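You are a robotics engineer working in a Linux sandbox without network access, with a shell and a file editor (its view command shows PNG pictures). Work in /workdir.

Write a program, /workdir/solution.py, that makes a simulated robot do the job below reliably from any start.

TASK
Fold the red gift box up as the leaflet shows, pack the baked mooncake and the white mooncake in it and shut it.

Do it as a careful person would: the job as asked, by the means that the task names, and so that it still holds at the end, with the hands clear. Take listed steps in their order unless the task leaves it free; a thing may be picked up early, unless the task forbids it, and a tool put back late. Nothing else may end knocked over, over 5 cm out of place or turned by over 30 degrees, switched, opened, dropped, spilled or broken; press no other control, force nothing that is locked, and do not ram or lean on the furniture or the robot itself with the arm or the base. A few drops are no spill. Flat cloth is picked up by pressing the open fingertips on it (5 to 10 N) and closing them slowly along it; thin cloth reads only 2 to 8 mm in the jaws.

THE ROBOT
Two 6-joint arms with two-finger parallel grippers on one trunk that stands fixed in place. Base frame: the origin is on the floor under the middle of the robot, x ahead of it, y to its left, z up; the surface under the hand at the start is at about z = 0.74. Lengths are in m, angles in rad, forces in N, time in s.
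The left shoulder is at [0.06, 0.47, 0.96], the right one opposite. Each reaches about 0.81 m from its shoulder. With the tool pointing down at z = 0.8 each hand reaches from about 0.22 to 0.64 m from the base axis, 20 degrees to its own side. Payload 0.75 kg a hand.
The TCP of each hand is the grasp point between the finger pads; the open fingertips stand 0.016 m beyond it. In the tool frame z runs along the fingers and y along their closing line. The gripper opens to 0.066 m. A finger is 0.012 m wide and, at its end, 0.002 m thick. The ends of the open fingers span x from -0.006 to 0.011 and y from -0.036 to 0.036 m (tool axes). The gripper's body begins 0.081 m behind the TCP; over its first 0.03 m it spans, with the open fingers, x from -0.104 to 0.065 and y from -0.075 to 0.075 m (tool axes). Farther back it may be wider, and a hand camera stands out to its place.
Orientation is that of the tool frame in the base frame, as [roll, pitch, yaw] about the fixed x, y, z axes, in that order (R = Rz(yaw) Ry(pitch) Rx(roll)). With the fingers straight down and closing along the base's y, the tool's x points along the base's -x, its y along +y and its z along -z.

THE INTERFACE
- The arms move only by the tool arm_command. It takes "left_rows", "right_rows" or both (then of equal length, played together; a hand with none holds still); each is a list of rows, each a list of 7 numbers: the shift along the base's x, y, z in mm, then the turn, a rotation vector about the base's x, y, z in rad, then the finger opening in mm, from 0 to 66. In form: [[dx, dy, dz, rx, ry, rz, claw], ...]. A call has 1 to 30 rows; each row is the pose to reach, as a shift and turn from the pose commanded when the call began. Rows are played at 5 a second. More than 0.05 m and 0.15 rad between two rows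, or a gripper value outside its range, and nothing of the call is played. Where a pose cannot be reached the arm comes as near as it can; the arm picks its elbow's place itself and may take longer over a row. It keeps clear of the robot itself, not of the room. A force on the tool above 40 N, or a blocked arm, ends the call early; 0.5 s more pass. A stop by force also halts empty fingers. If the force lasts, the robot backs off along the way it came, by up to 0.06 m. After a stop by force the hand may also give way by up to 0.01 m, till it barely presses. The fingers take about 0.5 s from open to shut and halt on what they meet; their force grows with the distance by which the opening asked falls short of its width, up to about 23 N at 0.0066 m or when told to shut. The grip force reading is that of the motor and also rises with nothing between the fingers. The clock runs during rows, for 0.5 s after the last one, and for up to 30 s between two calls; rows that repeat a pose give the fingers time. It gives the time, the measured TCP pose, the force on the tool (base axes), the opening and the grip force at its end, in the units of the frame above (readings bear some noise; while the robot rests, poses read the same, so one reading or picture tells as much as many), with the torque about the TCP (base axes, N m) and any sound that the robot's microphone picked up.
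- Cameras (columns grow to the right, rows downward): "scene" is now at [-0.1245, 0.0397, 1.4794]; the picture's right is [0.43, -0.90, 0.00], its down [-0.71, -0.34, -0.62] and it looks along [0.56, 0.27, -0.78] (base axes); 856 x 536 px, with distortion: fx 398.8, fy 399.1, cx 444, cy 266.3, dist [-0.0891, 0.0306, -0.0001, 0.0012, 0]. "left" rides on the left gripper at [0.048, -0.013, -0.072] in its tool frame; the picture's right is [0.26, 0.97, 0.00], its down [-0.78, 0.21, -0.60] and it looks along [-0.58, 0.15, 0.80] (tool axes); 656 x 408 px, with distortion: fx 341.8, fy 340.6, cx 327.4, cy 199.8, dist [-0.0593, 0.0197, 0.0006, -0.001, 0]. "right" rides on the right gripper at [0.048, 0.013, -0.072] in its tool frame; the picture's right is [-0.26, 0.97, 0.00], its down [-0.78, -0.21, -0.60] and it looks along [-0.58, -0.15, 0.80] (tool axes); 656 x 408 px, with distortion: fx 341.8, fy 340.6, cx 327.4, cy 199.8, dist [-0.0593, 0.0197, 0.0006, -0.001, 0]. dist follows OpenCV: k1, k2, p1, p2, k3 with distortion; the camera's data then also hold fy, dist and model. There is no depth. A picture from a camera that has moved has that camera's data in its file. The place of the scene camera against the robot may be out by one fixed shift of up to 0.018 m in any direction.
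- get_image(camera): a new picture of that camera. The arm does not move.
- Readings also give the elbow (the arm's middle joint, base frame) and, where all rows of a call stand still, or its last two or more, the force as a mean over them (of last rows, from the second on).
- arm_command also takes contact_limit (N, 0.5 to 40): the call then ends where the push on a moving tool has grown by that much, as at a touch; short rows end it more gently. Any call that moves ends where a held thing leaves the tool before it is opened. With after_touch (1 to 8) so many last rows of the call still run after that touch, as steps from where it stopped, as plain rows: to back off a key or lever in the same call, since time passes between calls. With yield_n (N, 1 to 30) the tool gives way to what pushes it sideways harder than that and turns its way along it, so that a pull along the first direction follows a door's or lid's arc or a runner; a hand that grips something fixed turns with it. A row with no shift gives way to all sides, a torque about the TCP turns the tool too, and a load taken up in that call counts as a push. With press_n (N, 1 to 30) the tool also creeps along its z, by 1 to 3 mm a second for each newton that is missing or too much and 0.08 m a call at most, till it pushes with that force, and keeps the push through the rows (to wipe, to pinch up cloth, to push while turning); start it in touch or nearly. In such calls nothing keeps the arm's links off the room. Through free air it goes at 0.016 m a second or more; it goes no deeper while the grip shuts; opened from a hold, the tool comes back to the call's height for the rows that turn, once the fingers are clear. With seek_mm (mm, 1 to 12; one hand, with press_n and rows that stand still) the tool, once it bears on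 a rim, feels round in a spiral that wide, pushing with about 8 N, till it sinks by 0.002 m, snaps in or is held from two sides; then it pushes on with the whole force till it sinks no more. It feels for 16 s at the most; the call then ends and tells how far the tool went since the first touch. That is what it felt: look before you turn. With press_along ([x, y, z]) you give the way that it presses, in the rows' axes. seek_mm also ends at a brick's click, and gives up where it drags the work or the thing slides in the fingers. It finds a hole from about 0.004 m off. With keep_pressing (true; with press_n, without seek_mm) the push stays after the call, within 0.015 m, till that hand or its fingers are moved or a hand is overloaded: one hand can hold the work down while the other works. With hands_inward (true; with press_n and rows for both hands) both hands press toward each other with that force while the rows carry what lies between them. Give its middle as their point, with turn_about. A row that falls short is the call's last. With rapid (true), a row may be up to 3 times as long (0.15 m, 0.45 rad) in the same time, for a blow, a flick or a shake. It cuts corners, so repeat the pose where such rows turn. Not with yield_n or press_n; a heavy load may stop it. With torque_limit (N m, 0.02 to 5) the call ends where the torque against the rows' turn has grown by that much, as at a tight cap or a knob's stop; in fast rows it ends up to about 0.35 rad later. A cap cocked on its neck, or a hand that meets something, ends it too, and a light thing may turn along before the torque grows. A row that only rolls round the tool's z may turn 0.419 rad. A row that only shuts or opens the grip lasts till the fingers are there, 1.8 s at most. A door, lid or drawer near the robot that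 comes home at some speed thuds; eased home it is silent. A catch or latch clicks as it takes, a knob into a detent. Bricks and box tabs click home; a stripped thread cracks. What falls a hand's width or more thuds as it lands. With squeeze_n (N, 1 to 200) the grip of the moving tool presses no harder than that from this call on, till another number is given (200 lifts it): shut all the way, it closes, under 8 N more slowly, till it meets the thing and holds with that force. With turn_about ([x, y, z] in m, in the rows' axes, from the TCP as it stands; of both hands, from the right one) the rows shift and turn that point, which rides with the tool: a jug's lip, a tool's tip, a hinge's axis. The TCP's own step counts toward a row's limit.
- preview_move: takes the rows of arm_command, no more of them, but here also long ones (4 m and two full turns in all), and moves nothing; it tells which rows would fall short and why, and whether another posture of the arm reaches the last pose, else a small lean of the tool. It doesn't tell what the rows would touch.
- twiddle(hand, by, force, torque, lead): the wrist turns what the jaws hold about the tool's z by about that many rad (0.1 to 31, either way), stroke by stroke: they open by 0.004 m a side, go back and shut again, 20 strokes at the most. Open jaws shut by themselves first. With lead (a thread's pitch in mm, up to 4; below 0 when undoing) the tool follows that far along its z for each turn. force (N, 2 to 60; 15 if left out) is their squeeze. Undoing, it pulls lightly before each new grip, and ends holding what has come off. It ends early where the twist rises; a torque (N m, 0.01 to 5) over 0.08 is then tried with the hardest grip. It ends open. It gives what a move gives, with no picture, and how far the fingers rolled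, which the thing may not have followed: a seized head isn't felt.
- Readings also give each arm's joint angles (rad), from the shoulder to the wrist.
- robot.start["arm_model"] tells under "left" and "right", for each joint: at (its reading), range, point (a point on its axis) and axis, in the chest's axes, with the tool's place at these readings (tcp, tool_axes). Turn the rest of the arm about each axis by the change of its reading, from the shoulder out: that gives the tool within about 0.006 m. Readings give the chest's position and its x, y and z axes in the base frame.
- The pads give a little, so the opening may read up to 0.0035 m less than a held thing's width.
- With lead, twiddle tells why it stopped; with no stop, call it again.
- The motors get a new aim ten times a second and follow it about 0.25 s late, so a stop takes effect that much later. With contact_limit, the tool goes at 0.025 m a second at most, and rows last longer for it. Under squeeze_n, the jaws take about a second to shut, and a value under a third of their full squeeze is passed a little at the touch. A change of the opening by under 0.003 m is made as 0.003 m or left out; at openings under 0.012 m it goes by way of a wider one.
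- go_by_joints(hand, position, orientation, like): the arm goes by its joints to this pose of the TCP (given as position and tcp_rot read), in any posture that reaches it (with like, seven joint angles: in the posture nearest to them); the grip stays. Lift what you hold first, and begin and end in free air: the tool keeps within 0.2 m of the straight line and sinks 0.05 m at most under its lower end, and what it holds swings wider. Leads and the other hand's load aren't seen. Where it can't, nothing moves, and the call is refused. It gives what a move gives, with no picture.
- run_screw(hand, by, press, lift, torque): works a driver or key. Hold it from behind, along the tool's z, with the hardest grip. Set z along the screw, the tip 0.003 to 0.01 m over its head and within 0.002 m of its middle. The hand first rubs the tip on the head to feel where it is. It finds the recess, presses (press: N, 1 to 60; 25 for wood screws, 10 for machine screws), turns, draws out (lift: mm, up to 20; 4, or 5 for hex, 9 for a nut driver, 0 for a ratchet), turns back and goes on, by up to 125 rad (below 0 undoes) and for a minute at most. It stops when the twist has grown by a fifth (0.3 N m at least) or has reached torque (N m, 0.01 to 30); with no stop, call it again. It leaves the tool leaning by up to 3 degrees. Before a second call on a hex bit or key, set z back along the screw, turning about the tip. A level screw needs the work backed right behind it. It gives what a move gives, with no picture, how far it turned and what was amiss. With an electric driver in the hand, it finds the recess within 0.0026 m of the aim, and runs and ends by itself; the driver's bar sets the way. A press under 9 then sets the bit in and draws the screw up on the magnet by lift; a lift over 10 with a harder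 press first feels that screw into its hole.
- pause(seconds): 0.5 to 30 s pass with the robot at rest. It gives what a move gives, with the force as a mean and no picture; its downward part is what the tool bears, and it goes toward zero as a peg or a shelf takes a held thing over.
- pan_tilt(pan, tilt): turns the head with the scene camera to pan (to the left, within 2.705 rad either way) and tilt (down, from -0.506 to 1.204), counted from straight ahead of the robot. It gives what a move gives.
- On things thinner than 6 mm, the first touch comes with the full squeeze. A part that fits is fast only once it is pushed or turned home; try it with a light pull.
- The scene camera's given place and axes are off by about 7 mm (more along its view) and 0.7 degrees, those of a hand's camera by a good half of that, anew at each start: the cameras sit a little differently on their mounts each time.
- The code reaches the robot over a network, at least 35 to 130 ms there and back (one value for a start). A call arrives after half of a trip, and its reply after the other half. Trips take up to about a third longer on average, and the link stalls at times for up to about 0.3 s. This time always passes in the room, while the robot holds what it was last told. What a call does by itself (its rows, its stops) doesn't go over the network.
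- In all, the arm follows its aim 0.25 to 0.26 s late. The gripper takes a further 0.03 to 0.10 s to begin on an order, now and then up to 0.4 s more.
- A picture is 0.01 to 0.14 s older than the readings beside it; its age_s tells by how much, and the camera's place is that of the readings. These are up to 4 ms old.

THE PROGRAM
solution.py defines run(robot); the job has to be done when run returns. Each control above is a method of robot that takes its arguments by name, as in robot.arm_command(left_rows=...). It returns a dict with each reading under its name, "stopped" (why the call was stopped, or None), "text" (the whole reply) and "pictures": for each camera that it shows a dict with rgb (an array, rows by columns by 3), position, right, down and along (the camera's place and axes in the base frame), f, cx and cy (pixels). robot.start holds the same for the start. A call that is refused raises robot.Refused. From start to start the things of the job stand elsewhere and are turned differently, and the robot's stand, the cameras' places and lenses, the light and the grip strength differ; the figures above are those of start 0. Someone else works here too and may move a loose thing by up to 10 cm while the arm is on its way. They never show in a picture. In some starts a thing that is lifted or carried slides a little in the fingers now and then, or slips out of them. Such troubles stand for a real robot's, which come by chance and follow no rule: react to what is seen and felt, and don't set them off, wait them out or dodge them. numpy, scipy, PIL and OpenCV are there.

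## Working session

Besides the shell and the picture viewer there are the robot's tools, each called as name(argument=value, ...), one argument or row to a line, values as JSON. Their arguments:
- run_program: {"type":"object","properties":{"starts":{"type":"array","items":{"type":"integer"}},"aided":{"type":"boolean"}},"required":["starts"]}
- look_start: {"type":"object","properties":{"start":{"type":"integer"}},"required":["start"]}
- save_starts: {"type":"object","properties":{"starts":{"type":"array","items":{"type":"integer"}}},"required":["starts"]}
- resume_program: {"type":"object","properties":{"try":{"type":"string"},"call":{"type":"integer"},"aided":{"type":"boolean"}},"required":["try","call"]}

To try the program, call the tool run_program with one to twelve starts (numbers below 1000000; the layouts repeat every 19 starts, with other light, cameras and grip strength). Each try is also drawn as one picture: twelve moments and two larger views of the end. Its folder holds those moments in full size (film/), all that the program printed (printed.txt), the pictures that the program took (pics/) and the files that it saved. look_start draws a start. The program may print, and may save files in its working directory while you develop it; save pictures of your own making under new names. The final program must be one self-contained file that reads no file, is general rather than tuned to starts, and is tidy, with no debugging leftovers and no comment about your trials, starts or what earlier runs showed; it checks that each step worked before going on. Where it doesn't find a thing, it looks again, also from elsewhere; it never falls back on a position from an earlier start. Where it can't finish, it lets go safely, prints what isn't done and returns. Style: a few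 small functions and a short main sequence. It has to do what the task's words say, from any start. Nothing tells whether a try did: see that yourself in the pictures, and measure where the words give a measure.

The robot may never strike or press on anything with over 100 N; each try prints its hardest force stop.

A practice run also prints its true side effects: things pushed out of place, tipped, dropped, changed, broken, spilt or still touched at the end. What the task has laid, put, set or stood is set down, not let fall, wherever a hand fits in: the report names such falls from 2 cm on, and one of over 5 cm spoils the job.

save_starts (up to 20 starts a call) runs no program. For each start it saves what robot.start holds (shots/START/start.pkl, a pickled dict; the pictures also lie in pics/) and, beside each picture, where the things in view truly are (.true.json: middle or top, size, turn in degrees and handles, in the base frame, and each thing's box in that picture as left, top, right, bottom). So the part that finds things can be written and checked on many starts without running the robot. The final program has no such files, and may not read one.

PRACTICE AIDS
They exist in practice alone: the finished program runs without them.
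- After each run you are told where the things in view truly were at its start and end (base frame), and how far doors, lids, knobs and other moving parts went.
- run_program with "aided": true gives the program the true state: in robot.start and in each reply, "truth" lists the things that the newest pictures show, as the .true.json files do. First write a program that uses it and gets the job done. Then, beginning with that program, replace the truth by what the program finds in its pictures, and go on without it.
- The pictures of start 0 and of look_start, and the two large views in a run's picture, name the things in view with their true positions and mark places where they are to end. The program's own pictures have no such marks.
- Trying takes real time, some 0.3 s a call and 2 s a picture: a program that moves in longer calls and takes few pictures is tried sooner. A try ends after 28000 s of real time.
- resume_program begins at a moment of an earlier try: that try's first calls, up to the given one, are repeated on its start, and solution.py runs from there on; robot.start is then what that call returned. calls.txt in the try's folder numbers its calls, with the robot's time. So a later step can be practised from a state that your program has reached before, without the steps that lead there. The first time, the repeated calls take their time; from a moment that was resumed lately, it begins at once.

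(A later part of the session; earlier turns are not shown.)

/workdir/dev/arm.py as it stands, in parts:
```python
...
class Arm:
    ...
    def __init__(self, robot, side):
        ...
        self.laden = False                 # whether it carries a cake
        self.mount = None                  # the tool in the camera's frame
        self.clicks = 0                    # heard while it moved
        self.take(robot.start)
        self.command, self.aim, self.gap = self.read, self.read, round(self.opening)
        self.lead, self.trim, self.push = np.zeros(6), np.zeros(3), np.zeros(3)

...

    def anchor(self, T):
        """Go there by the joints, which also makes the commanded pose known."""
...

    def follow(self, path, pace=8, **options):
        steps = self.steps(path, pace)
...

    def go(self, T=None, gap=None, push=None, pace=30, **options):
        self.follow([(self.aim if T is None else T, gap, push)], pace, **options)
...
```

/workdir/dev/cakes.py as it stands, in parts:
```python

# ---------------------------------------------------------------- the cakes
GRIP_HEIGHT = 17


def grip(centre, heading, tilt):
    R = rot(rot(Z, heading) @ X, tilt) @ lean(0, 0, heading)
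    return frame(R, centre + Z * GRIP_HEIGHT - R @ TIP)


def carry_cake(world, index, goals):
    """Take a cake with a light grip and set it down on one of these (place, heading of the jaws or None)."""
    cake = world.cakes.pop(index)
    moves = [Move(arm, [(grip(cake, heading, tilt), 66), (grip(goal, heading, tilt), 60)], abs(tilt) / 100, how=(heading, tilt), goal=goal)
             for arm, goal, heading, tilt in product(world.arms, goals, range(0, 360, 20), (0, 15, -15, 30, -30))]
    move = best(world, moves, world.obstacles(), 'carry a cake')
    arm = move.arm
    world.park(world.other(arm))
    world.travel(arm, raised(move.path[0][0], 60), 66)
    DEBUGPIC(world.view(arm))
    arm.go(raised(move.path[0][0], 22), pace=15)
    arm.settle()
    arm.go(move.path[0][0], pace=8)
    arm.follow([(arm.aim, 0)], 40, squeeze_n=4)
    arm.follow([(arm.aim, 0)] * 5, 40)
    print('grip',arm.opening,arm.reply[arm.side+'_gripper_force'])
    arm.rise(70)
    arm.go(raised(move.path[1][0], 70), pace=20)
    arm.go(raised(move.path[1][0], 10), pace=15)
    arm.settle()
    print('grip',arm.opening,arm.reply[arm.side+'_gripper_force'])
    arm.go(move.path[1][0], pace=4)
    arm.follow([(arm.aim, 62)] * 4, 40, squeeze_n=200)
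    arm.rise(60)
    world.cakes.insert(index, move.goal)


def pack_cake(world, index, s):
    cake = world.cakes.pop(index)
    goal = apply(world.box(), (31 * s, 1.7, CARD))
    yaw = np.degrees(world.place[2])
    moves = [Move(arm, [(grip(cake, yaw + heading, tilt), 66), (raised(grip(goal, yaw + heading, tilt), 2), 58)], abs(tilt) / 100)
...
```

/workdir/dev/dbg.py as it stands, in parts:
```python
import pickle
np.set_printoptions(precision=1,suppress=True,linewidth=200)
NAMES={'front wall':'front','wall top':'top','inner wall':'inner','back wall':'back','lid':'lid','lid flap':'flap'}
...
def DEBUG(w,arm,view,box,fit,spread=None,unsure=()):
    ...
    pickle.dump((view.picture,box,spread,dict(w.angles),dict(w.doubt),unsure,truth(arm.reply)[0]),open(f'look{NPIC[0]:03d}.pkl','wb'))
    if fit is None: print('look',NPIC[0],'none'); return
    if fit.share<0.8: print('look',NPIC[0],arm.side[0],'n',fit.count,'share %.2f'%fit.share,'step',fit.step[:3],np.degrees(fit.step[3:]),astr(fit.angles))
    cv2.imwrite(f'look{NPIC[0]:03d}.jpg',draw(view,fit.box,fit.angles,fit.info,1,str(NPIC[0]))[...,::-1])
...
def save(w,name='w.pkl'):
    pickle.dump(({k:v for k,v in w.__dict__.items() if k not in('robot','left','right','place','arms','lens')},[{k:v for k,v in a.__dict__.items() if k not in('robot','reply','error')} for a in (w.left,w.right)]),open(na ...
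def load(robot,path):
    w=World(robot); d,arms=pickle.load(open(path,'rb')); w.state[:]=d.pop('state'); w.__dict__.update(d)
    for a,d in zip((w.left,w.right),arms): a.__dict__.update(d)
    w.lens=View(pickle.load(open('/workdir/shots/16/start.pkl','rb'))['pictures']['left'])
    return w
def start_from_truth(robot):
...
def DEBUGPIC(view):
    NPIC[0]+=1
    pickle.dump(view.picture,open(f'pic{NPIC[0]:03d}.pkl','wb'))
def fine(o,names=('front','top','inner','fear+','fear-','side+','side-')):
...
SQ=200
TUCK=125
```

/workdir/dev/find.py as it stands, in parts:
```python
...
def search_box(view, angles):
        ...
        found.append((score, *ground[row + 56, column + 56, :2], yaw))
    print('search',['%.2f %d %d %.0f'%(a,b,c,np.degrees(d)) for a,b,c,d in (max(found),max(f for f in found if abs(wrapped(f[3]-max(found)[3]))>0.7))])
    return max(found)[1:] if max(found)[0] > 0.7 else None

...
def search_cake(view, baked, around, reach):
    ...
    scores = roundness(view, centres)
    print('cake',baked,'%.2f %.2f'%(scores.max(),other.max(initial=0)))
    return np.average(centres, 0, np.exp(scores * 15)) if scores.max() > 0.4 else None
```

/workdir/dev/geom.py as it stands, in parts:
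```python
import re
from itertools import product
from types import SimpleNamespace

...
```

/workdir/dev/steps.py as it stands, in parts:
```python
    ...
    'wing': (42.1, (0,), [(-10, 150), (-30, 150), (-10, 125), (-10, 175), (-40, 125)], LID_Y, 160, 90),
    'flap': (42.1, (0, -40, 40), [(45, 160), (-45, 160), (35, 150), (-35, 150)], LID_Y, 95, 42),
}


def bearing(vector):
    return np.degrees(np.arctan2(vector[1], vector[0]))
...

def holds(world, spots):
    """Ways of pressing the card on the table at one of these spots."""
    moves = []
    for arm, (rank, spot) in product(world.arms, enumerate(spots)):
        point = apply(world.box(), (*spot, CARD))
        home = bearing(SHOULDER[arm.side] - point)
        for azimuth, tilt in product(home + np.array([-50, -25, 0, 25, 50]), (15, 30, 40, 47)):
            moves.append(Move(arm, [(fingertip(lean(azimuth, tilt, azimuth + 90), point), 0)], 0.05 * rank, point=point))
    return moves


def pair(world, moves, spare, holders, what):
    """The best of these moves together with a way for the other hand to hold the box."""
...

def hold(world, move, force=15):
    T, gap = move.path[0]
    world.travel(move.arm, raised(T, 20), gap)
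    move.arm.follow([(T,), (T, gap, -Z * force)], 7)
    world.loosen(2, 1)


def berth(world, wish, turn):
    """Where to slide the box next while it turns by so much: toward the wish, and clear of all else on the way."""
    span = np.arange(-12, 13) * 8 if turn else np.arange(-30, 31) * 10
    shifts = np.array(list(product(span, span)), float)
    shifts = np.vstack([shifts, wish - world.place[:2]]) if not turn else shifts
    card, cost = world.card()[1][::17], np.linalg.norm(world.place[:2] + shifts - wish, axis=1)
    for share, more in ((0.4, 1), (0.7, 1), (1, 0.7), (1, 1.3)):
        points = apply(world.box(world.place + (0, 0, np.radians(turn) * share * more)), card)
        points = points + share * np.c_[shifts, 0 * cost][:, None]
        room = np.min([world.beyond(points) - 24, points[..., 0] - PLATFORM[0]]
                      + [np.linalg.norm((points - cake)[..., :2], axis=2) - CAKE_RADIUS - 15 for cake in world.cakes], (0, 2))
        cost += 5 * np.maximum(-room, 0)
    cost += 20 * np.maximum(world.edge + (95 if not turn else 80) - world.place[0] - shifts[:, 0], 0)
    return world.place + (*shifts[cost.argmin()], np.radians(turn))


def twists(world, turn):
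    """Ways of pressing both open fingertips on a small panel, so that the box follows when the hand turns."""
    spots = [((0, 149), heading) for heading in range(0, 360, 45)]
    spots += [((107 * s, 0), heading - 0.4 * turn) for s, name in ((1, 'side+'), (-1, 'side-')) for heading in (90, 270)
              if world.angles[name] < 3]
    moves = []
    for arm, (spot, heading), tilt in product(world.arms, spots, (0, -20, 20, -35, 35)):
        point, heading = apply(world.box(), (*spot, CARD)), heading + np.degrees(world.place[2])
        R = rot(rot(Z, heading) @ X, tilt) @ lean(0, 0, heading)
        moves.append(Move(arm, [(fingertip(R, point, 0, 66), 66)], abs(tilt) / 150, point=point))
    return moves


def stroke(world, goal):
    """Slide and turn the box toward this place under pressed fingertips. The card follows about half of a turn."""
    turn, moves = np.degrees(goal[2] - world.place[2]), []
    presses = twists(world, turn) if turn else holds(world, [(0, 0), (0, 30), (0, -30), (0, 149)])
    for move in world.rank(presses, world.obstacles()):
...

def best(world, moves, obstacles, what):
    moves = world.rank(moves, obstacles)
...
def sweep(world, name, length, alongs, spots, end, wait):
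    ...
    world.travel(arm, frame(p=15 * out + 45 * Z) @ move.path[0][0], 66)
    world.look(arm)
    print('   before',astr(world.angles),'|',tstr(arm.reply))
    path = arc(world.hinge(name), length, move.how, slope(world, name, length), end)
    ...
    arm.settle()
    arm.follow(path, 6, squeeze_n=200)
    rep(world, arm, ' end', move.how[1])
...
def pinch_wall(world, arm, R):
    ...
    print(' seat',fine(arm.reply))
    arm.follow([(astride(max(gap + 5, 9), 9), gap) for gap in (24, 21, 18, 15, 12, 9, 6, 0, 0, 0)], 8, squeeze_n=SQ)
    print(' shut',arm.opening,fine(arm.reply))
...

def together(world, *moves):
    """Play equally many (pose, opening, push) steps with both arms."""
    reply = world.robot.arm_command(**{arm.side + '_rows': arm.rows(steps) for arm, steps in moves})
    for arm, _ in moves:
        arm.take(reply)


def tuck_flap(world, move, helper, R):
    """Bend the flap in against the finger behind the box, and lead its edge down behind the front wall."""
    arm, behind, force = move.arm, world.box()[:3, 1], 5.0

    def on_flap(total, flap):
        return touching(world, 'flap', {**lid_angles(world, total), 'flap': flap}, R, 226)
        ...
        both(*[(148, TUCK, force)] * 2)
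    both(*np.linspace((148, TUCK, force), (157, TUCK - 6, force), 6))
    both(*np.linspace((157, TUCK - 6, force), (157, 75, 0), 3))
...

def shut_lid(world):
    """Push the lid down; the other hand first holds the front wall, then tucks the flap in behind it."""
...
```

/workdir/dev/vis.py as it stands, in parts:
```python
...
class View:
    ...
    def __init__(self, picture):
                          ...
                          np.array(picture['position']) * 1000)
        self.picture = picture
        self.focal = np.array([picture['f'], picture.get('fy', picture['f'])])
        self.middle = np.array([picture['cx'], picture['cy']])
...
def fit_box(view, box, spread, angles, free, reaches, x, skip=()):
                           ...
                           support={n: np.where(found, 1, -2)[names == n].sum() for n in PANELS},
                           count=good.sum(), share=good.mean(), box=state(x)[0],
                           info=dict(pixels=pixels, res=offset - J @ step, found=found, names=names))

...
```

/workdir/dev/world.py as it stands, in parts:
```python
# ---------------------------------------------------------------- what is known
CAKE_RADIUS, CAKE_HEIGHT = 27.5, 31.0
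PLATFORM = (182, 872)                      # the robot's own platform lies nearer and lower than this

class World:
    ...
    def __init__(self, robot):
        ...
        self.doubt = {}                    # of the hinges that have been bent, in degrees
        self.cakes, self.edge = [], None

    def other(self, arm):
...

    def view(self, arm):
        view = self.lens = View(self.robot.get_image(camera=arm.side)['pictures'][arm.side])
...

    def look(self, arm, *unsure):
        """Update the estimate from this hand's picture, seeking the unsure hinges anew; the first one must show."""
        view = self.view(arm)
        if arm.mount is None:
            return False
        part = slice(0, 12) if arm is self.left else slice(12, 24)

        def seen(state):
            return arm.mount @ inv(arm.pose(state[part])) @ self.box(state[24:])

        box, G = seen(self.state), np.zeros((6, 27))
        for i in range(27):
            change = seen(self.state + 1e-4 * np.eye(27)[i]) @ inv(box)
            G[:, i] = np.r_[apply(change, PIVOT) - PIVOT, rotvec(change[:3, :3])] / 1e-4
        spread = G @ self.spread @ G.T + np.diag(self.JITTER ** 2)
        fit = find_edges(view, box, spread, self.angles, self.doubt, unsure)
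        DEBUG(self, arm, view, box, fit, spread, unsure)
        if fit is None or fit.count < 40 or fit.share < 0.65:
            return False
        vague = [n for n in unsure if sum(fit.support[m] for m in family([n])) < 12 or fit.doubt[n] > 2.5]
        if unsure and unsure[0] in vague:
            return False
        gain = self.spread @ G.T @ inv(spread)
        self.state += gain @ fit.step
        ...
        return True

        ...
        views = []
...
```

View /tmp/a.png

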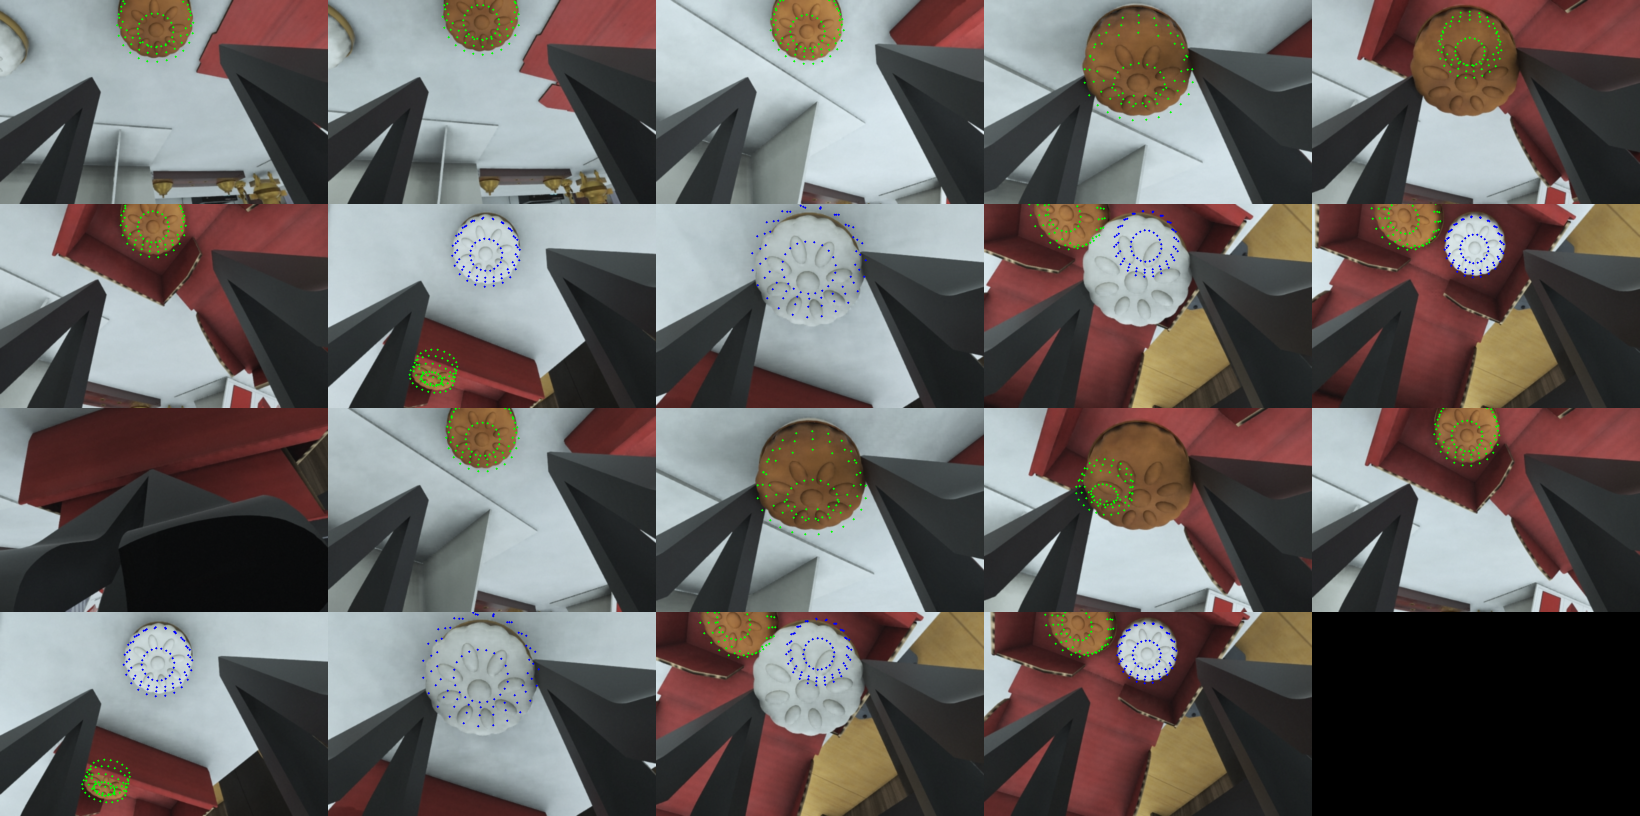

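```bash
cd /workdir/dev; mkdir -p old; mv e[0-9]*.py x1.py base?.py k.py old/ 2>/dev/null; cp *.py old/
python3 - <<'E'
def sub(path, pairs):
    s=open(path).read()
    for a,b in pairs:
        assert s.count(a)==1,(path,a,s.count(a))
        s=s.replace(a,b)
    open(path,'w').write(s)
def cut(path,start,end,new):
    s=open(path).read(); i=s.index(start); j=s.index(end,i) if end else len(s)
    open(path,'w').write(s[:i]+new+s[j:])

sub('vis.py',[("        self.picture = picture\n","        self.picture = picture  #D\n"),
 ("""count=good.sum(), share=good.mean(), box=state(x)[0],
                           info=dict(pixels=pixels, res=offset - J @ step, found=found, names=names))""",
  """info=dict(pixels=pixels, res=offset - J @ step, found=found, names=names),  #D
                           count=good.sum(), share=good.mean(), box=state(x)[0])""")])
sub('find.py',[(""">0.7))])
""",""">0.7))])  #D
"""),(">35]\n",">35]  #D\n"),("other.max(initial=0)))\n","other.max(initial=0)))  #D\n"),("scores.max() > 0.4 else","scores.max() > 0.68 else")])
open('find.py','a').write('''

def table_front(view):
    """How far ahead the table begins; None if its edge does not show."""
    ground = on_table(np.arange(140, 400, 2), np.arange(-200, 60, 4))
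    pixels = view.project(ground)
    blue, seen = view.sample(view.log[..., 2], pixels), view.holds(pixels)
    rise = np.clip(blue[4:] - blue[:-4], -0.4, 0.4) * seen[4:] * seen[:-4]
    print('front',ground[rise.mean(1).argmax() + 2, 0, 0],'%.2f'%rise.mean(1).max(),'%.2f'%rise.mean(1)[abs(np.arange(len(rise))-rise.mean(1).argmax())>8].max())  #D
    return ground[rise.mean(1).argmax() + 2, 0, 0] if rise.mean(1).max() > 0.12 else None
''')
sub('arm.py',[("""        self.mount = None                  # the tool in the camera's frame
""","""        self.lens = View(robot.start['pictures'][side])
"""),
("""        self.command, self.aim, self.gap = self.read, self.read, round(self.opening)
""","""        self.mount, self.mount_seen = inv(self.lens.pose) @ self.read, False      # the tool in the camera's frame
        self.command, self.aim, self.gap = self.read, self.read, round(self.opening)
"""),
("""    def anchor(self, T):""","""    def view(self):
        \"\"\"A new picture of this hand's camera, with the camera where it truly is.\"\"\"
        view = View(self.robot.get_image(camera=self.side)['pictures'][self.side])
        mount = None if self.mount_seen else fit_fingers(view, self.mount, self.opening)
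        if not self.mount_seen: print('mount',self.side,None if mount is None else (mount[:3,3]-self.mount[:3,3]))  #D
        if mount is not None:
            self.mount, self.mount_seen = mount, True
        view.pose = self.pose() @ inv(self.mount)
        return view

    def anchor(self, T):"""),
])
cut('arm.py',"    def follow(self","    def go(self",'''    def halted(self):
        self.command, self.aim, self.lead, self.push = self.read, self.pose(), np.zeros(6), np.zeros(3)

    def follow(self, path, pace=8, **options):
        steps = self.steps(path, pace)
        while steps:
            self.take(self.robot.arm_command(**{self.side + '_rows': self.rows(steps[:26])}, **options))
            why = self.reply['stopped'] or 'out of reach' * ('out of reach' in self.reply['text'])
            if why:
                self.halted()
                if 'left the tool' not in why or self.laden:
                    raise Trouble(f'the {self.side} arm stopped short: {why}')
            steps = self.steps(steps[int(re.search(r'row (\\d+)', why + ' row 26')[1]):], pace * 2) if why else steps[26:]

''')

sub('world.py',[("        self.cakes, self.edge = [], None\n","""        self.cakes, self.packed = {}, {}   # the cakes on the table; those in the box, in its frame
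        self.edge = 250.0                  # how far ahead the table begins
        self.scene_shift = np.zeros(3)     # the error of the scene camera's place
"""),
("""                         + [cake + CAKE for cake in self.cakes])""",
"""                         + [cake + CAKE for cake in self.cakes.values()]
                         + [apply(self.box(), cake + CAKE) for cake in self.packed.values()])"""),
("CAKE_RADIUS, CAKE_HEIGHT = 27.5, 31.0\n","CAKES, CAKE_RADIUS, CAKE_HEIGHT = ('baked', 'white'), 27.5, 31.0\n"),
])
cut('world.py',"    def view(self, arm):","    def card(self):",'''    def look(self, arm, *unsure):
        """Update the estimate from this hand's picture, seeking the unsure hinges anew; the first one must show."""
        view, part = arm.view(), slice(0, 12) if arm is self.left else slice(12, 24)

        def seen(state):
            return arm.mount @ inv(arm.pose(state[part])) @ self.box(state[24:])

        box, G = seen(self.state), np.zeros((6, 27))
        for i in range(27):
            change = seen(self.state + 1e-4 * np.eye(27)[i]) @ inv(box)
            G[:, i] = np.r_[apply(change, PIVOT) - PIVOT, rotvec(change[:3, :3])] / 1e-4
        spread = G @ self.spread @ G.T + np.diag(self.JITTER ** 2)
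        fit = find_edges(view, box, spread, self.angles, self.doubt, unsure)
        self.misfit = misfit(view, view.pose @ (fit.box if fit else box), fit.angles if fit else self.angles)
        DEBUG(self, arm, view, box, fit, spread, unsure)  #D
        if fit is None or fit.count < 40 or fit.share < 0.62 or self.misfit > 0.08 or not arm.mount_seen:
            return False
        vague = [n for n in unsure if sum(fit.support[m] for m in family([n])) < 12 or fit.doubt[n] > 2.5]
        if unsure and unsure[0] in vague:
            return False
        gain = self.spread @ G.T @ inv(spread)
        self.state += gain @ fit.step
        self.spread -= gain @ (spread - fit.spread) @ gain.T
        self.angles.update({name: angle for name, angle in fit.angles.items() if name not in vague})
        self.doubt.update({name: max(doubt, 1.5) for name, doubt in fit.doubt.items() if name not in vague})
        return True

    def check(self, arm):
        """A last look before a hand comes down on the box."""
        if not self.look(arm) and self.misfit > 0.1:
            raise Trouble('the box is not where it was')

    def viewpoints(self, arm, names):
        """Poses of this hand from which these panels show their angles well, the best first."""
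        target = np.mean([apply(self.panel(n), (*np.mean(PANELS[n][3], 0), 0)) for n in names], 0)
        other, near = hull(self.other(arm).aim, self.other(arm).gap, 10), 160 + min(6 * np.sqrt(self.spread[24, 24]), 130)
        obstacles, views = np.vstack([self.obstacles(), other]), []
        for distance in near + np.array([0, 50, 120, 200, 290]):
            turns = [lean(bearing(SHOULDER[arm.side] - target), tilt, heading) for tilt in (5, 30) for heading in range(0, 360, 30)]
            aside = apply(inv(arm.mount), np.array([0, -0.15, 1]) * distance)
            if len(views) < 14:
                views += self.rank([Move(arm, [(frame(R, target - R @ aside), 66)], distance / 500) for R in turns], obstacles)
        for view in views:
            T = view.path[0][0]
            box = arm.mount @ inv(T) @ self.box()
            hands = apply(arm.mount @ inv(T), np.vstack([hull(T, 66), other]))
            panels, points, pixels, normals = box_edges(arm.lens, box, self.angles, masked=False)
            clear = cKDTree(arm.lens.pixels(hands[hands[:, 2] > 15])).query(pixels)[0] > 20
            worth = [min(clear[~np.isin(panels, family(set(names) - {'bottom'}))].sum(), 150) / 3]
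            for name in set(names) - {'bottom'}:
                turned = apply(box, carry(fold({**self.angles, name: self.angles[name] + 1}), panels, points))
                worth.append(np.minimum(abs(((arm.lens.pixels(turned) - pixels) * normals).sum(1)), 1.5)[clear].sum())
            view.penalty += view.cost / 2 + sum(apart(arm.aim, T)) / 600 + sum(20 / (value + 1) for value in worth)
        return [view.path[0][0] for view in sorted(views, key=lambda view: view.penalty)]

    def tour(self, arm, names, count, step=35):
        """Take the hand to so many viewpoints, one after the other, that differ by this many degrees."""
        visited = []
        for T in self.viewpoints(arm, names or ['bottom']):
            if len(visited) < count and all(apart(T, A)[1] > step for A in visited):
                visited.append(T)
                self.travel(arm, T, 66)
                yield T

    def inspect(self, arm, *names):
        """Find the box's place and measure these hinges, from several places if need be."""
        if not names and self.look(arm):
            return
        for _ in self.tour(arm, names, 4):
            if self.look(arm, *names):
                return
            self.loosen(6, 3)
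        raise Trouble(f"cannot make out the box's {' and '.join(names) or 'place'}")

    def calibrate(self, arm):
        """Look at the box from many sides, which shows the errors of this arm."""
        self.park(self.other(arm))
        self.inspect(arm, *[] if self.spread[24, 24] < 100 and apart(arm.aim, self.box())[0] < 200 else [])
        seen = [self.look(arm) for _ in self.tour(arm, (), 5, 45)]
        print('calib',arm.side,seen,np.degrees(arm.error[:6]),arm.error[6:9],self.place[:2],'%.1f'%np.degrees(self.place[2]),tstr(arm.reply))  #D
        if not all(seen[-1:]) or sum(seen) < len(seen) / 2:
            raise Trouble(f'the {arm.side} hand does not see the box')

    def scenes(self):
        """Pictures of the scene camera with both hands out of the way; the head turns for each further one."""
        for arm in self.arms:
            self.park(arm)
        for pan in (None, -0.1, 0.8, 0.4):
            if pan is not None:
                self.robot.pan_tilt(pan=pan, tilt=0.9)
            view = View(self.robot.get_image(camera='scene')['pictures']['scene'])
            view.pose = raised(view.pose, 0) + frame(0 * DOWN, self.scene_shift) * (np.arange(4) < 3)[:, None]
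            yield view

    def survey(self):
        """Find the box and the loose cakes anew."""
        place, cakes = None, {name: None for name in CAKES if name not in self.packed}
        for view in self.scenes():
            place = place or search_box(view, self.angles)
            cakes = {name: search_cake(view, name == 'baked', Arm.MIDDLE * (1, 0, 1), 450) if cake is None else cake
                     for name, cake in cakes.items()}
            if place and all(cake is not None for cake in cakes.values()):
                break
        self.cakes = {name: cake for name, cake in cakes.items() if cake is not None}
        print('survey',place,cakes)  #D
        if not place:
            raise Trouble('cannot find the box')
        self.place[:] = place
        self.loosen(18, 4)

''')
sub('world.py',[("            view.pose = raised(view.pose, 0) + frame(0 * DOWN, self.scene_shift) * (np.arange(4) < 3)[:, None]\n","            view.pose[:3, 3] += self.scene_shift\n"),
("        self.inspect(arm, *[] if self.spread[24, 24] < 100 and apart(arm.aim, self.box())[0] < 200 else [])\n","        self.inspect(arm, 'bottom')\n"),
("""        if not names and self.look(arm):
            return
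        for _ in self.tour(arm, names, 4):
            if self.look(arm, *names):""","""        if not names and self.look(arm):
            return
        for _ in self.tour(arm, names, 4):
            if self.look(arm, *[name for name in names if name != 'bottom']):"""),
("        self.scene_shift = np.zeros(3)     # the error of the scene camera's place\n","        self.scene_shift = np.zeros(3)     # the error of the scene camera's place\n        self.misfit = 0.0                  # of the last picture of the box\n"),
])

cut('steps.py',"def holds(world","def pair(world",'''def holds(world, spots):
    """Ways of pressing the card down at one of these spots."""
    moves = []
    for arm, (rank, spot) in product(world.arms, enumerate(spots)):
        point = apply(world.box(), (*spot, CARD)[:3])
        home = bearing(SHOULDER[arm.side] - point)
        for azimuth, tilt in product(home + np.array([-50, -25, 0, 25, 50]), (15, 30, 40, 47)):
            moves.append(Move(arm, [(fingertip(lean(azimuth, tilt, azimuth + 90), point), 0)], 0.05 * rank, point=point))
    return moves


''')
cut('steps.py',"def hold(world","def best(world",'''def hold(world, move, force=15):
    T, gap = move.path[0]
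    world.travel(move.arm, raised(T, 25), gap)
    world.check(move.arm)
    move.arm.follow([(T,), (T, gap, -Z * force)], 7)
    world.loosen(2, 1)


def placed(places, points):
    """Points of the box's frame as they lie with the box at each of these places (x, y, yaw)."""
    x, y, z = np.transpose(points)
    flat = (x + 1j * y) * np.exp(1j * places[:, 2:]) + places[:, :1] + 1j * places[:, 1:2]
    return np.stack([flat.real, flat.imag, TABLE + z + 0 * flat.real], -1)


def crowding(world, places):
    """How far the box would stray from the free part of the table at each of these places."""
    points = placed(places, carry(fold(world.angles), OUTLINE[0][::5], OUTLINE[1][::5]))
    room = np.min([world.beyond(points) - 24, points[..., 0] - 140]
                  + [np.linalg.norm((points - cake)[..., :2], axis=2) - CAKE_RADIUS - 15 for cake in world.cakes.values()], (0, 2))
    return np.maximum(-room, 0)


def berths(world, wish):
    """Places to which the box might be dragged, and how crowded the way to each is."""
    span = np.arange(-24, 25) * 12
    shifts = np.array([(0, 0, 0), (*(wish - world.place[:2]), 0), *product(span[8:-8], span, [0])])
    return world.place + shifts, sum(crowding(world, world.place + share * shifts) for share in (0.33, 0.66, 1))


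def drag(world, goal):
    """Slide the box to this place under pressed fingertips."""
    spots = [(0, 0), (0, 30), (0, -30)] + [(0, 149)] * int(world.angles['back'] < 4) + [(0, -46, 54)] * bool(world.packed)
    shift, moves = np.r_[goal[:2] - world.place[:2], 0], holds(world, spots)
    for move in (moves := [move for move in world.rank(moves, world.obstacles()[world.obstacles()[:, 2] < 1e4])
                           if move.point[0] + min(shift[0], 0) > world.edge + 25]):
        move.path = [(frame(p=share * shift) @ move.path[0][0], 0) for share in np.linspace(0, 1, 4)]
        move.penalty += move.cost / 2
    move = best(world, moves, world.obstacles(list(PANELS)), 'slide the box')
    arm = move.arm
    world.park(world.other(arm))
    hold(world, move, 13)
    arm.go(move.path[-1][0], push=-13 * Z, pace=12)
    lag = (arm.aim - arm.pose())[:3, 3] * (1, 1, 0)
    arm.follow([(frame(p=lag) @ arm.aim, None, -13 * Z), (frame(p=lag / 2) @ arm.aim,)], 7)
    arm.rise(70)
    world.loosen(2 + np.linalg.norm(shift) / 20, 2)
    world.place[:] = goal
    world.inspect(arm)
    print('   drag',shift[:2],goal[:2],'%.1f'%np.degrees(goal[2]),'->',world.place[:2],'%.1f'%np.degrees(world.place[2]),tstr(arm.reply)[-28:])  #D


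def swung(places, pivot, turn):
    """These places of the box after it has turned by so many degrees about a point of its long axis."""
    after = places + (0, 0, np.radians(turn))
    after[:, :2] += (placed(places, [(0, pivot, 0)]) - placed(after, [(0, pivot, 0)]))[:, 0, :2]
    return after


def shove(world, spot, pivot, turn):
    """Turn the box by pushing its edge at this spot, with the shut fingertips sliding on the table."""
    side, moves = np.sign(spot[0]) * X, []
    stages = [(0, 20)] + [(turn * share, 5) for share in np.linspace(0, 1, 6)]
    points = [placed(swung(world.place[None], pivot, angle), [spot + room * side])[0, 0] for angle, room in stages]
    for arm in world.arms:
        home = bearing(SHOULDER[arm.side] - points[3])
        for azimuth, tilt in product(home + np.array([-40, 0, 40]), (0, 15, 30, 42)):
            moves.append(Move(arm, [(fingertip(lean(azimuth, tilt, azimuth + 90), point), 0) for point in points], tilt / 150))
    move = best(world, moves, world.obstacles(), 'turn the box')
    arm, path = move.arm, [T for T, _ in move.path]
    world.park(world.other(arm))
    hold(world, move, 5)
    arm.follow([(T, 0, -5 * Z) for T in path[1:]], 8)
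    lag = (arm.aim - arm.pose())[:3, 3] * (1, 1, 0)
    arm.follow([(frame(p=lag) @ arm.aim, None, -5 * Z), (raised(arm.aim, 8),)], 7)
    arm.rise(80)
    goal=swung(world.place[None], pivot, turn)[0]  #D
    world.place[:] = swung(world.place[None], pivot, turn)[0]
    world.loosen(4 + abs(turn) / 5, 2 + abs(turn) / 10)
    world.inspect(arm)
    print('   shove',spot,'%.0f'%turn,'lag',lag[:2],goal[:2],'%.1f'%np.degrees(goal[2]),'->',world.place[:2],'%.1f'%np.degrees(world.place[2]),tstr(arm.reply)[-28:])  #D


def turn_box(world, wish, askew):
    """One step toward turning the box square: a shove at one of its ends, or a drag that makes room for one."""
    places, crowd = berths(world, wish)
    distance, options = np.linalg.norm((places - world.place)[:, :2], axis=1), []
    for ((x, y), pivot, panel), most in product(SHOVES, (50, 35, 20)):
        if abs(slope(world, *panel)) > 12:
            continue
        turn = -np.clip(askew, -most, most)
        spot = np.array([x * np.sign(turn * y), y, 0])
        cost = crowd + (40 + 0.3 * distance) * (distance > 0) - 3 * abs(turn)
        for share in (0, 0.4, 0.8, 1.1):
            after = swung(places, pivot, share * turn)
            finger = placed(after, [spot + np.sign(spot[0]) * X * (5 if share else 20)])[:, 0]
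            reach = np.min([np.linalg.norm((finger - shoulder)[:, :2], axis=1) for shoulder in SHOULDER.values()], 0)
            stray = np.max([max(world.edge + 18, 222) - finger[:, 0], 45 - world.beyond(finger), reach - 670, 260 - reach,
                            world.edge + 70 - after[:, 0], 0 * reach], 0)
            cost = cost + 2 * crowding(world, after) + 10 * stray
        cost += 0.15 * np.linalg.norm(after[:, :2] - wish, axis=1)
        options.append((cost.min(), cost.argmin(), spot, pivot, turn))
    cost, i, *how = min(options, key=lambda option: option[0])
    print('  turn plan %.0f'%cost,places[i][:2]-world.place[:2],how)  #D
    return drag(world, places[i]) if i else shove(world, *how)


def slide(world, y):
    """Bring the box, square to the robot, to this distance to the left."""
    wish = np.array([max(WORK_X, world.edge + 100), y])
    for _ in range(24):
        askew = np.degrees(wrapped(world.place[2]))
        if abs(askew) > 8 and any(abs(slope(world, *panel)) <= 12 for *_, panel in SHOVES):
            turn_box(world, wish, askew)
            continue
        places, crowd = berths(world, wish)
        cost = np.linalg.norm(places[:, :2] - wish, axis=1) + crowd + 3 * crowding(world, places)
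        goal = places[(cost + 20 * np.maximum(world.edge + 95 - places[:, 0], 0)).argmin()]
        if abs(goal - world.place)[0] < 13 and abs(goal - world.place)[1] < 18:
            return
        drag(world, goal)
    raise Trouble('the box does not slide')


''')
sub('steps.py',[("""    shift, moves = np.r_[goal[:2] - world.place[:2], 0], holds(world, spots)
    for move in (moves := [move for move in world.rank(moves, world.obstacles()[world.obstacles()[:, 2] < 1e4])
                           if move.point[0] + min(shift[0], 0) > world.edge + 25]):
""","""    shift = np.r_[goal[:2] - world.place[:2], 0]
    moves = [move for move in world.rank(holds(world, spots), world.obstacles(['front', 'top', 'inner'] * bool(world.packed)))
             if move.point[0] + min(shift[0], 0) > world.edge + 25]
    for move in moves:
"""),
("""def bearing(vector):""","""# A spot on the blank's edge, the point of its long axis about which a push there turns it, and what must lie flat.
SHOVES = [((66, 215), -57, ('back', 186.1)), ((77, -138), 121, ('front', 106.2))]


def bearing(vector):"""),
("""95, 42),
}


""","""95, 42),
}
"""),
("squeeze_n=SQ)","squeeze_n=200)"),
])
import re
s=open('steps.py').read()
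s=s.replace('TUCK - 6','112').replace('TUCK','118').replace("        world.look(arm)\n        if world.angles[name] < 40","        world.check(arm)\n        if world.angles[name] < 40")
s=s.replace("    world.look(arm)\n    print('   before'","    world.check(arm)\n    print('   before'").replace("            world.look(arm)\n            path = roll_over","            world.check(arm)\n            path = roll_over")
out=[]
for l in s.split('\n'):
    if re.match(r"\s*(print\(|rep\(|NOTE\(|g0=)",l) and not l.endswith('#D'): l+='  #D'
    out.append(l)
open('steps.py','w').write('\n'.join(out))
cut('steps.py',"def together(world","def tuck_flap",'''def together(world, *moves):
    """Play equally many (pose, opening, push) steps with both arms."""
    reply = world.robot.arm_command(**{arm.side + '_rows': arm.rows(steps) for arm, steps in moves})
    for arm, _ in moves:
        arm.take(reply)
        if reply['stopped']:
            arm.halted()
    if reply['stopped']:
        raise Trouble(f"the arms stopped short: {reply['stopped']}")


''')
cut('steps.py',"def shut_lid(world",None,'''def lower_lid(world):
    """Push the lid down; the other hand first holds the front wall, then tucks the flap in behind it."""
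    totals = np.linspace(min(world.angles['back'] + world.angles['lid'], 140), 146, 16)
    moves = [Move(arm, [astride_lid(world, how, total) for total in totals], abs(how[0]) / 100, how=how)
             for arm, how in product(world.arms, product((0, -12, 12), (1, -1)))]
    point = apply(world.box(), (0, -46, 54.3))
    holders = [Move(arm, [(fingertip(world.box()[:3, :3] @ lean(-90, tilt, 0), point), 0)], (58 - tilt) / 20)
               for arm, tilt in product(world.arms, (58, 53, 48))]
    move = best(world, moves, world.obstacles(list(PANELS)), 'shut the lid')
    holder = best(world, [holder for holder in holders if holder.arm is not move.arm], world.obstacles(list(PANELS)), 'hold the box')
    arm = move.arm
    push_lid(world, move, holder)
    tuck_flap(world, move, holder.arm, holder.path[0][0][:3, :3])
    rep(world,arm,' alone')  #D
    arm.follow([(*astride_lid(world, move.how, total), -6 * Z) for total in np.linspace(157, 180, 5)], 5)
    rep(world,arm,' down')  #D
    arm.follow([(frame(p=up * Z + back * world.box()[:3, 1]) @ arm.aim, 66) for up, back in ((10, 10), (60, 20), (100, 40))], 10)
    for name, angle in (('back', 88), ('lid', 95), ('flap', 84), ('wing+', 96), ('wing-', 96), ('bear+', 90), ('bear-', 90)):
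        world.expect(name, angle, 2)
    world.loosen(5, 2)
    world.park(arm)
    return holder.arm


def shut_lid(world):
    for _ in range(4):
        slide(world, LID_Y)
        arm = lower_lid(world)
        world.robot.pause(seconds=5)
        world.inspect(arm, 'lid')
        print('shut',astr(world.angles),'|',fine(arm.reply,('back','lid','flap','wing+','wing-','bear+','bear-','front')))  #D
        if world.angles['back'] + world.angles['lid'] > 174:
            return
        world.inspect(arm, 'back', 'lid', 'flap')
    raise Trouble('the lid does not stay shut')
''')
open('cakes.py','w').write('''

# ---------------------------------------------------------------- the cakes
GRIP_HEIGHT, ASIDE_Y = 17, -180            # where the fingertips take a cake; where cakes wait, out of the way


def grip(centre, heading, tilt):
    R = rot(rot(Z, heading) @ X, tilt) @ lean(0, 0, heading)
    return frame(R, centre + Z * GRIP_HEIGHT - R @ TIP)


def look_at_cake(world, arm, name, T, around):
    """From above this gripping pose: where the cake stands."""
    world.travel(arm, raised(T, 65) @ frame(p=22 * X), 66)
    view = arm.view()
    DEBUGPIC(view)  #D
    cake = search_cake(view, name == 'baked', around, 110)
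    print('   cake',name,around,'seen',cake,'true',CAKE_TRUTH(arm.reply,name))  #D
    if cake is None:
        raise Trouble(f'the {name} cake is not where it should be')
    return cake


def carry_cake(world, name, goals, hows, spare, room):
    """Take a cake with a light grip and set it down at one of these places, opening by so much; gives where it stands."""
    if name not in world.cakes:
        raise Trouble(f'cannot find the {name} cake')
    for _ in range(4):
        cake = world.cakes.pop(name)
        obstacles, world.cakes[name] = world.obstacles(spare), cake
        moves = [Move(arm, [(grip(cake, *how), 66), (raised(grip(goal, *how), 2), room - 1)], abs(how[1]) / 100 + rank / 20,
                      how=how, goal=goal) for arm, (rank, goal), how in product(world.arms, enumerate(goals), hows)]
        move = best(world, moves, obstacles, f'carry the {name} cake')
        arm = move.arm
        world.park(world.other(arm))
        world.cakes[name] = look_at_cake(world, arm, name, move.path[0][0], cake)
        if np.linalg.norm(world.cakes[name] - cake) < 12:
            break
    start, end = grip(world.cakes[name], *move.how), grip(move.goal, *move.how)
    way = np.linspace(cake, move.goal, 30)[:, None, :2] - world.obstacles()[:, :2]
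    near = (np.linalg.norm(way, axis=2).min(0) < 50) & (np.linalg.norm(way[0], axis=1) > CAKE_RADIUS + 13)
    height = min(world.obstacles()[near, 2].max(initial=TABLE) - TABLE, 55) + 12
    arm.go(raised(start, 22), pace=15)
    arm.settle()
    arm.go(start, pace=8)
    arm.follow([(start, 0)], 40, squeeze_n=4)
    arm.follow([(start, 0)] * 5, 40)
    print('   grip %.1f'%arm.opening,arm.reply[arm.side+'_gripper_force'],'height',height)  #D
    if not 45 < arm.opening < 58:
        raise Trouble(f'the {name} cake is not in the fingers')
    arm.laden = True
    del world.cakes[name]
    DEBUGPIC(arm.view())  #D
    arm.go(raised(start, height), pace=12)
    arm.go(raised(end, height + TABLE - move.goal[2]), pace=15)
    arm.go(raised(end, 9), pace=12)
    arm.settle()
    DEBUGPIC(arm.view())  #D
    print('   grip %.1f'%arm.opening,arm.reply[arm.side+'_gripper_force'],'true',CAKE_TRUTH(arm.reply,name))  #D
    arm.go(end, pace=4)
    arm.laden = False
    arm.follow([(end, room)] * 4, 40, squeeze_n=200)
    arm.rise(65)
    return look_at_cake(world, arm, name, end, move.goal)


def clear_table(world):
    """Stand the cakes aside, so that the blank can be moved about."""
    for name in sorted(set(CAKES) - set(world.packed), key=lambda name: world.cakes.get(name, Y)[1]):
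        if world.cakes.get(name, Y)[1] > ASIDE_Y + 15:
            goals = [np.array([world.edge + x, ASIDE_Y, TABLE]) for x in range(55, 246, 38)]
            goals = [goal for goal in goals if all(np.linalg.norm(goal - cake) > 90 for n, cake in world.cakes.items() if n != name)]
            goals.sort(key=lambda goal: abs(goal[0] - 390))
            world.cakes[name] = carry_cake(world, name, goals, list(product(range(0, 360, 20), (0, 15, -15, 30))), (), 62)


def pack_cake(world, name):
    slide(world, LID_Y)
    world.inspect(world.right)
    sides = [-np.sign(cake[0]) for cake in world.packed.values()] or (1, -1)
    hows = list(product(np.degrees(world.place[2]) + np.array([40, -40, 140, -140]), (0, 8, -8)))
    cake = carry_cake(world, name, [apply(world.box(), (31 * s, 1.7, CARD)) for s in sides], hows,
                      set(PANELS) - set(family(['lid'])), 59)
    x, y, _ = inside = apply(inv(world.box()), cake)
    if abs(abs(x) - 35) > 15 or abs(y) > 20:
        world.cakes[name] = cake
        raise Trouble(f'the {name} cake is not in its place')
    world.packed[name] = inside
''')
open('main.py','w').write('''

# ---------------------------------------------------------------- the job
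def get_bearings(world):
    """Find the box and the cakes, learn the arms' errors from the blank, and find the table's edge."""
    world.survey()
    rough = world.box()[:3, 3]
    world.calibrate(world.left)
    shift = world.box()[:3, 3] - rough
    if np.linalg.norm(shift) < 45:
        world.scene_shift += shift
        world.cakes = {name: cake + shift for name, cake in world.cakes.items()}
    world.calibrate(world.right)
    for x in (280, 320, 245):
        world.travel(world.right, frame(lean(0, 0, 180), (x, -200, 940)), 66)
        view = world.right.view()
        DEBUGPIC(view)  #D
        if edge := table_front(view):
            world.edge = edge
            return
    raise Trouble("cannot make out the table's edge")


def lay_out(world):
    clear_table(world)
    slide(world, TWO_HANDS_Y)
    for arm in world.arms[::-1]:
        world.calibrate(arm)


def let_go(world):
    """Take both hands off whatever they touch, and up."""
    for arm in world.arms:
        arm.halted()
        arm.laden, arm.gap = False, arm.opening
        with suppress(Trouble, world.robot.Refused):
            arm.go(gap=min(arm.opening + 8, 66) if arm.opening > 1.5 else 0, squeeze_n=200)
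        with suppress(Trouble, world.robot.Refused):
            arm.go(raised(arm.aim, max(TABLE + 170 - arm.aim[2, 3], 0)), pace=12)


def recover(world):
    """After a mishap: find everything anew, and measure the hinges that may have moved."""
    for arm in world.arms:
        arm.anchor(arm.aim)
    world.survey()
    arm = min(world.arms, key=lambda arm: apart(frame(p=SHOULDER[arm.side]), world.box())[0])
    world.inspect(arm, 'bottom')
    clear_table(world)


def attempt(world, step, *names):
    for tries_left in (3, 2, 1, 0):
        try:
            if tries_left < 3 and step is not get_bearings:
                recover(world)
            return step(world, *names)
        except (Trouble, world.robot.Refused) as trouble:
            print('TROUBLE',step.__name__,names,trouble,'|',tstr(world.left.reply))  #D
            let_go(world)
            if not tries_left:
                raise Trouble(trouble)


STEPS = [(get_bearings,), (lay_out,), (lift_edge, 'top'), (crease, 'side+'), (crease, 'side-'),
         (fold_ear, 'fear+'), (fold_ear, 'bear+'), (fold_ear, 'fear-'), (fold_ear, 'bear-'), (crease, 'front'), (lock_front,),
         (lift_edge, 'wing+'), (lift_edge, 'wing-'), (lift_edge, 'flap'), (crease, 'wing+'), (crease, 'wing-'), (crease, 'flap'),
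         (raise_back,), (pack_cake, 'baked'), (pack_cake, 'white'), (shut_lid,)]


def run(robot):
    world = World(robot)
    world, first = BEGIN(world)  #D
    for arm in world.arms:
        if not first:  #D
         arm.anchor(frame(REST[arm.side][:3, :3], (*REST[arm.side][:2, 3], 1060)))
    for i, (step, *names) in enumerate(STEPS):
        if i < first: continue  #D
        if not MARK(world, i): break  #D
        try:
            attempt(world, step, *names)
        except Trouble as trouble:
            print(f'Not done ({trouble}):', ', '.join(' '.join([step.__name__, *names]) for step, *names in STEPS[i:]))
            return
    for arm in world.arms:
        world.park(arm)
''')
sub('geom.py',[("import re\n","import re\nfrom contextlib import suppress\n")])
sub('dbg.py',[("SQ=200\nTUCK=125\n",'''def CAKE_TRUTH(o,name):
    return next((np.array(x['centre'])*1000 for x in o.get('truth') or [] if x['name']==name+' mooncake'),None)
FIRST,LAST,STATE=0,99,None
def BEGIN(w):
    return (load(w.robot,STATE),FIRST) if STATE else (w,0)
def MARK(w,i):
    save(w,f'w{i}.pkl'); t=w.robot.pause(seconds=0.5+i/100)['time_s']
    print('==',i,STEPS[i][0].__name__,*STEPS[i][1:],'t=%.0f'%t,'cpu %.0f'%time.process_time(),'wall %.0f'%(time.time()-T0))
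    return i<=LAST
T0=time.time()
'''),("import pickle\n","import pickle,time\n"),
("""    w.lens=View(pickle.load(open('/workdir/shots/16/start.pkl','rb'))['pictures']['left'])
""",""),
("not in('robot','reply','error')}","not in('robot','reply','error','lens')}"),
("    w=World(robot); d,arms=pickle.load(open(path,'rb'));","    w=World(robot); d,arms=pickle.load(open(path,'rb')); d.pop('spare',0);"),
("if fit.share<0.8: print('look',NPIC[0],arm.side[0],'n',fit.count,'share %.2f'%fit.share,","if fit.share<0.75 or w.misfit>0.04: print('look',NPIC[0],arm.side[0],'n',fit.count,'share %.2f mis %.2f'%(fit.share,w.misfit),"),
("if fit is None: print('look',NPIC[0],'none'); return","if fit is None: print('look',NPIC[0],'none mis %.2f'%w.misfit); return"),
("    pickle.dump(view.picture,open(f'pic","    pickle.dump((view.picture,view.pose),open(f'pic"),
])
E
cat > mk.sh <<'E'
#!/bin/bash
# mk.sh ['python line'] : the dev build, with that line appended
cd /workdir/dev; (cat geom.py box.py vis.py find.py arm.py world.py steps.py cakes.py main.py show.py dbg.py; echo "$1") > ../solution.py
E
grep -n "fold_ear\|lift_edge\|crease" old/e3[0-9].py old/e44.py | cut -c1-170 | head -12; python3 -c "
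import pickle; s=pickle.load(open('/workdir/shots/3/start.pkl','rb')); print(s.keys())
for i in range(19):
    s=pickle.load(open(f'/workdir/shots/{i}/start.pkl','rb')); print(i,s['left_position'],s['right_position'],s['head pan, tilt'])"
```

```text
old/e32.py:5:        crease(w,'front',106.2,(0,-15,15),[(0,15),(0,0),(0,-15)],88,30,2)
old/e34.py:6:        lift_edge(w,'top',55,(0,-15,15))
old/e34.py:8:            lift_edge(w,name,50.5,(0,-18,18))
old/e34.py:9:        lift_edge(w,'flap',42.1,(0,-20,20))
old/e34.py:11:            lift_edge(w,name,42.1,(0,))
old/e39.py:5:        for name in ('wing+','wing-','flap'): crease(w,name)
old/e44.py:5:        for n in ('wing+','wing-','flap'): crease(w,n)
old/e44.py:7:        crease(w,'back')
dict_keys(['stopped', 'text', 'time_s', 'left_position', 'left_tcp_rot', 'left_wrist_force', 'left_ft_torque', 'left_finger_gap', 'left_gripper_force', 'left_joint angles', 'left_elbow', 'right_position', 'right_tcp_rot', 'right_wrist_force', 'right_ft_torque', 'right_finger_gap', 'right_gripper_force', 'right_joint angles', 'right_elbow', 'chest position', 'chest axes', 'head pan, tilt', 'pictures', 'arm_model'])
0 [0.4237, 0.4233, 1.0372] [0.2876, -0.0139, 1.0614] [0.449, 0.902]
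1 [0.4171, 0.3961, 1.0229] [0.3501, -0.0217, 0.9633] [0.394, 0.86]
2 [0.3359, 0.3186, 1.0621] [0.2875, 0.0131, 1.0386] [0.106, 0.892]
3 [0.3743, 0.3072, 1.019] [0.3854, -0.6282, 1.0047] [0.422, 0.867]
4 [0.335, 0.2492, 0.9972] [0.3507, -0.0136, 0.9758] [0.539, 0.798]
5 [0.3091, 0.4485, 0.9723] [0.2838, 0.0309, 0.9406] [0.456, 1.08]
6 [0.3279, 0.341, 1.0677] [0.2861, 0.0199, 0.9946] [0.414, 0.848]
7 [0.2893, 0.3863, 1.0353] [0.4033, -0.5793, 0.9346] [0.077, 0.794]
8 [0.3772, 0.4451, 1.0411] [0.3515, 0.0103, 0.9685] [0.255, 1.121]
9 [0.4599, 0.3492, 0.9686] [0.344, -0.0746, 0.9941] [0.365, 1.0]
10 [0.3493, 0.2294, 1.0029] [0.3502, -0.033, 1.0059] [0.38, 1.112]
11 [0.3318, 0.2557, 1.0586] [0.343, -0.0795, 1.0184] [0.106, 0.848]
12 [0.3804, 0.339, 1.0148] [0.3938, -0.6105, 0.9965] [0.344, 0.974]
13 [0.3871, 0.3663, 1.0084] [0.2875, -0.0082, 1.0538] [0.403, 0.963]
14 [0.3606, 0.2922, 1.0029] [0.3859, -0.6261, 0.9888] [-0.115, 1.087]
15 [0.3885, 0.2594, 1.0286] [0.3883, -0.1495, 0.9431] [-0.279, 0.892]
16 [0.3136, 0.1647, 1.0444] [0.2763, -0.0835, 1.0555] [0.031, 0.995]
17 [0.3666, 0.307, 1.0596] [0.338, -0.1005, 0.9771] [-0.199, 0.862]
18 [0.3856, 0.3951, 1.0576] [0.3997, -0.5928, 0.9594] [0.483, 0.976]
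```

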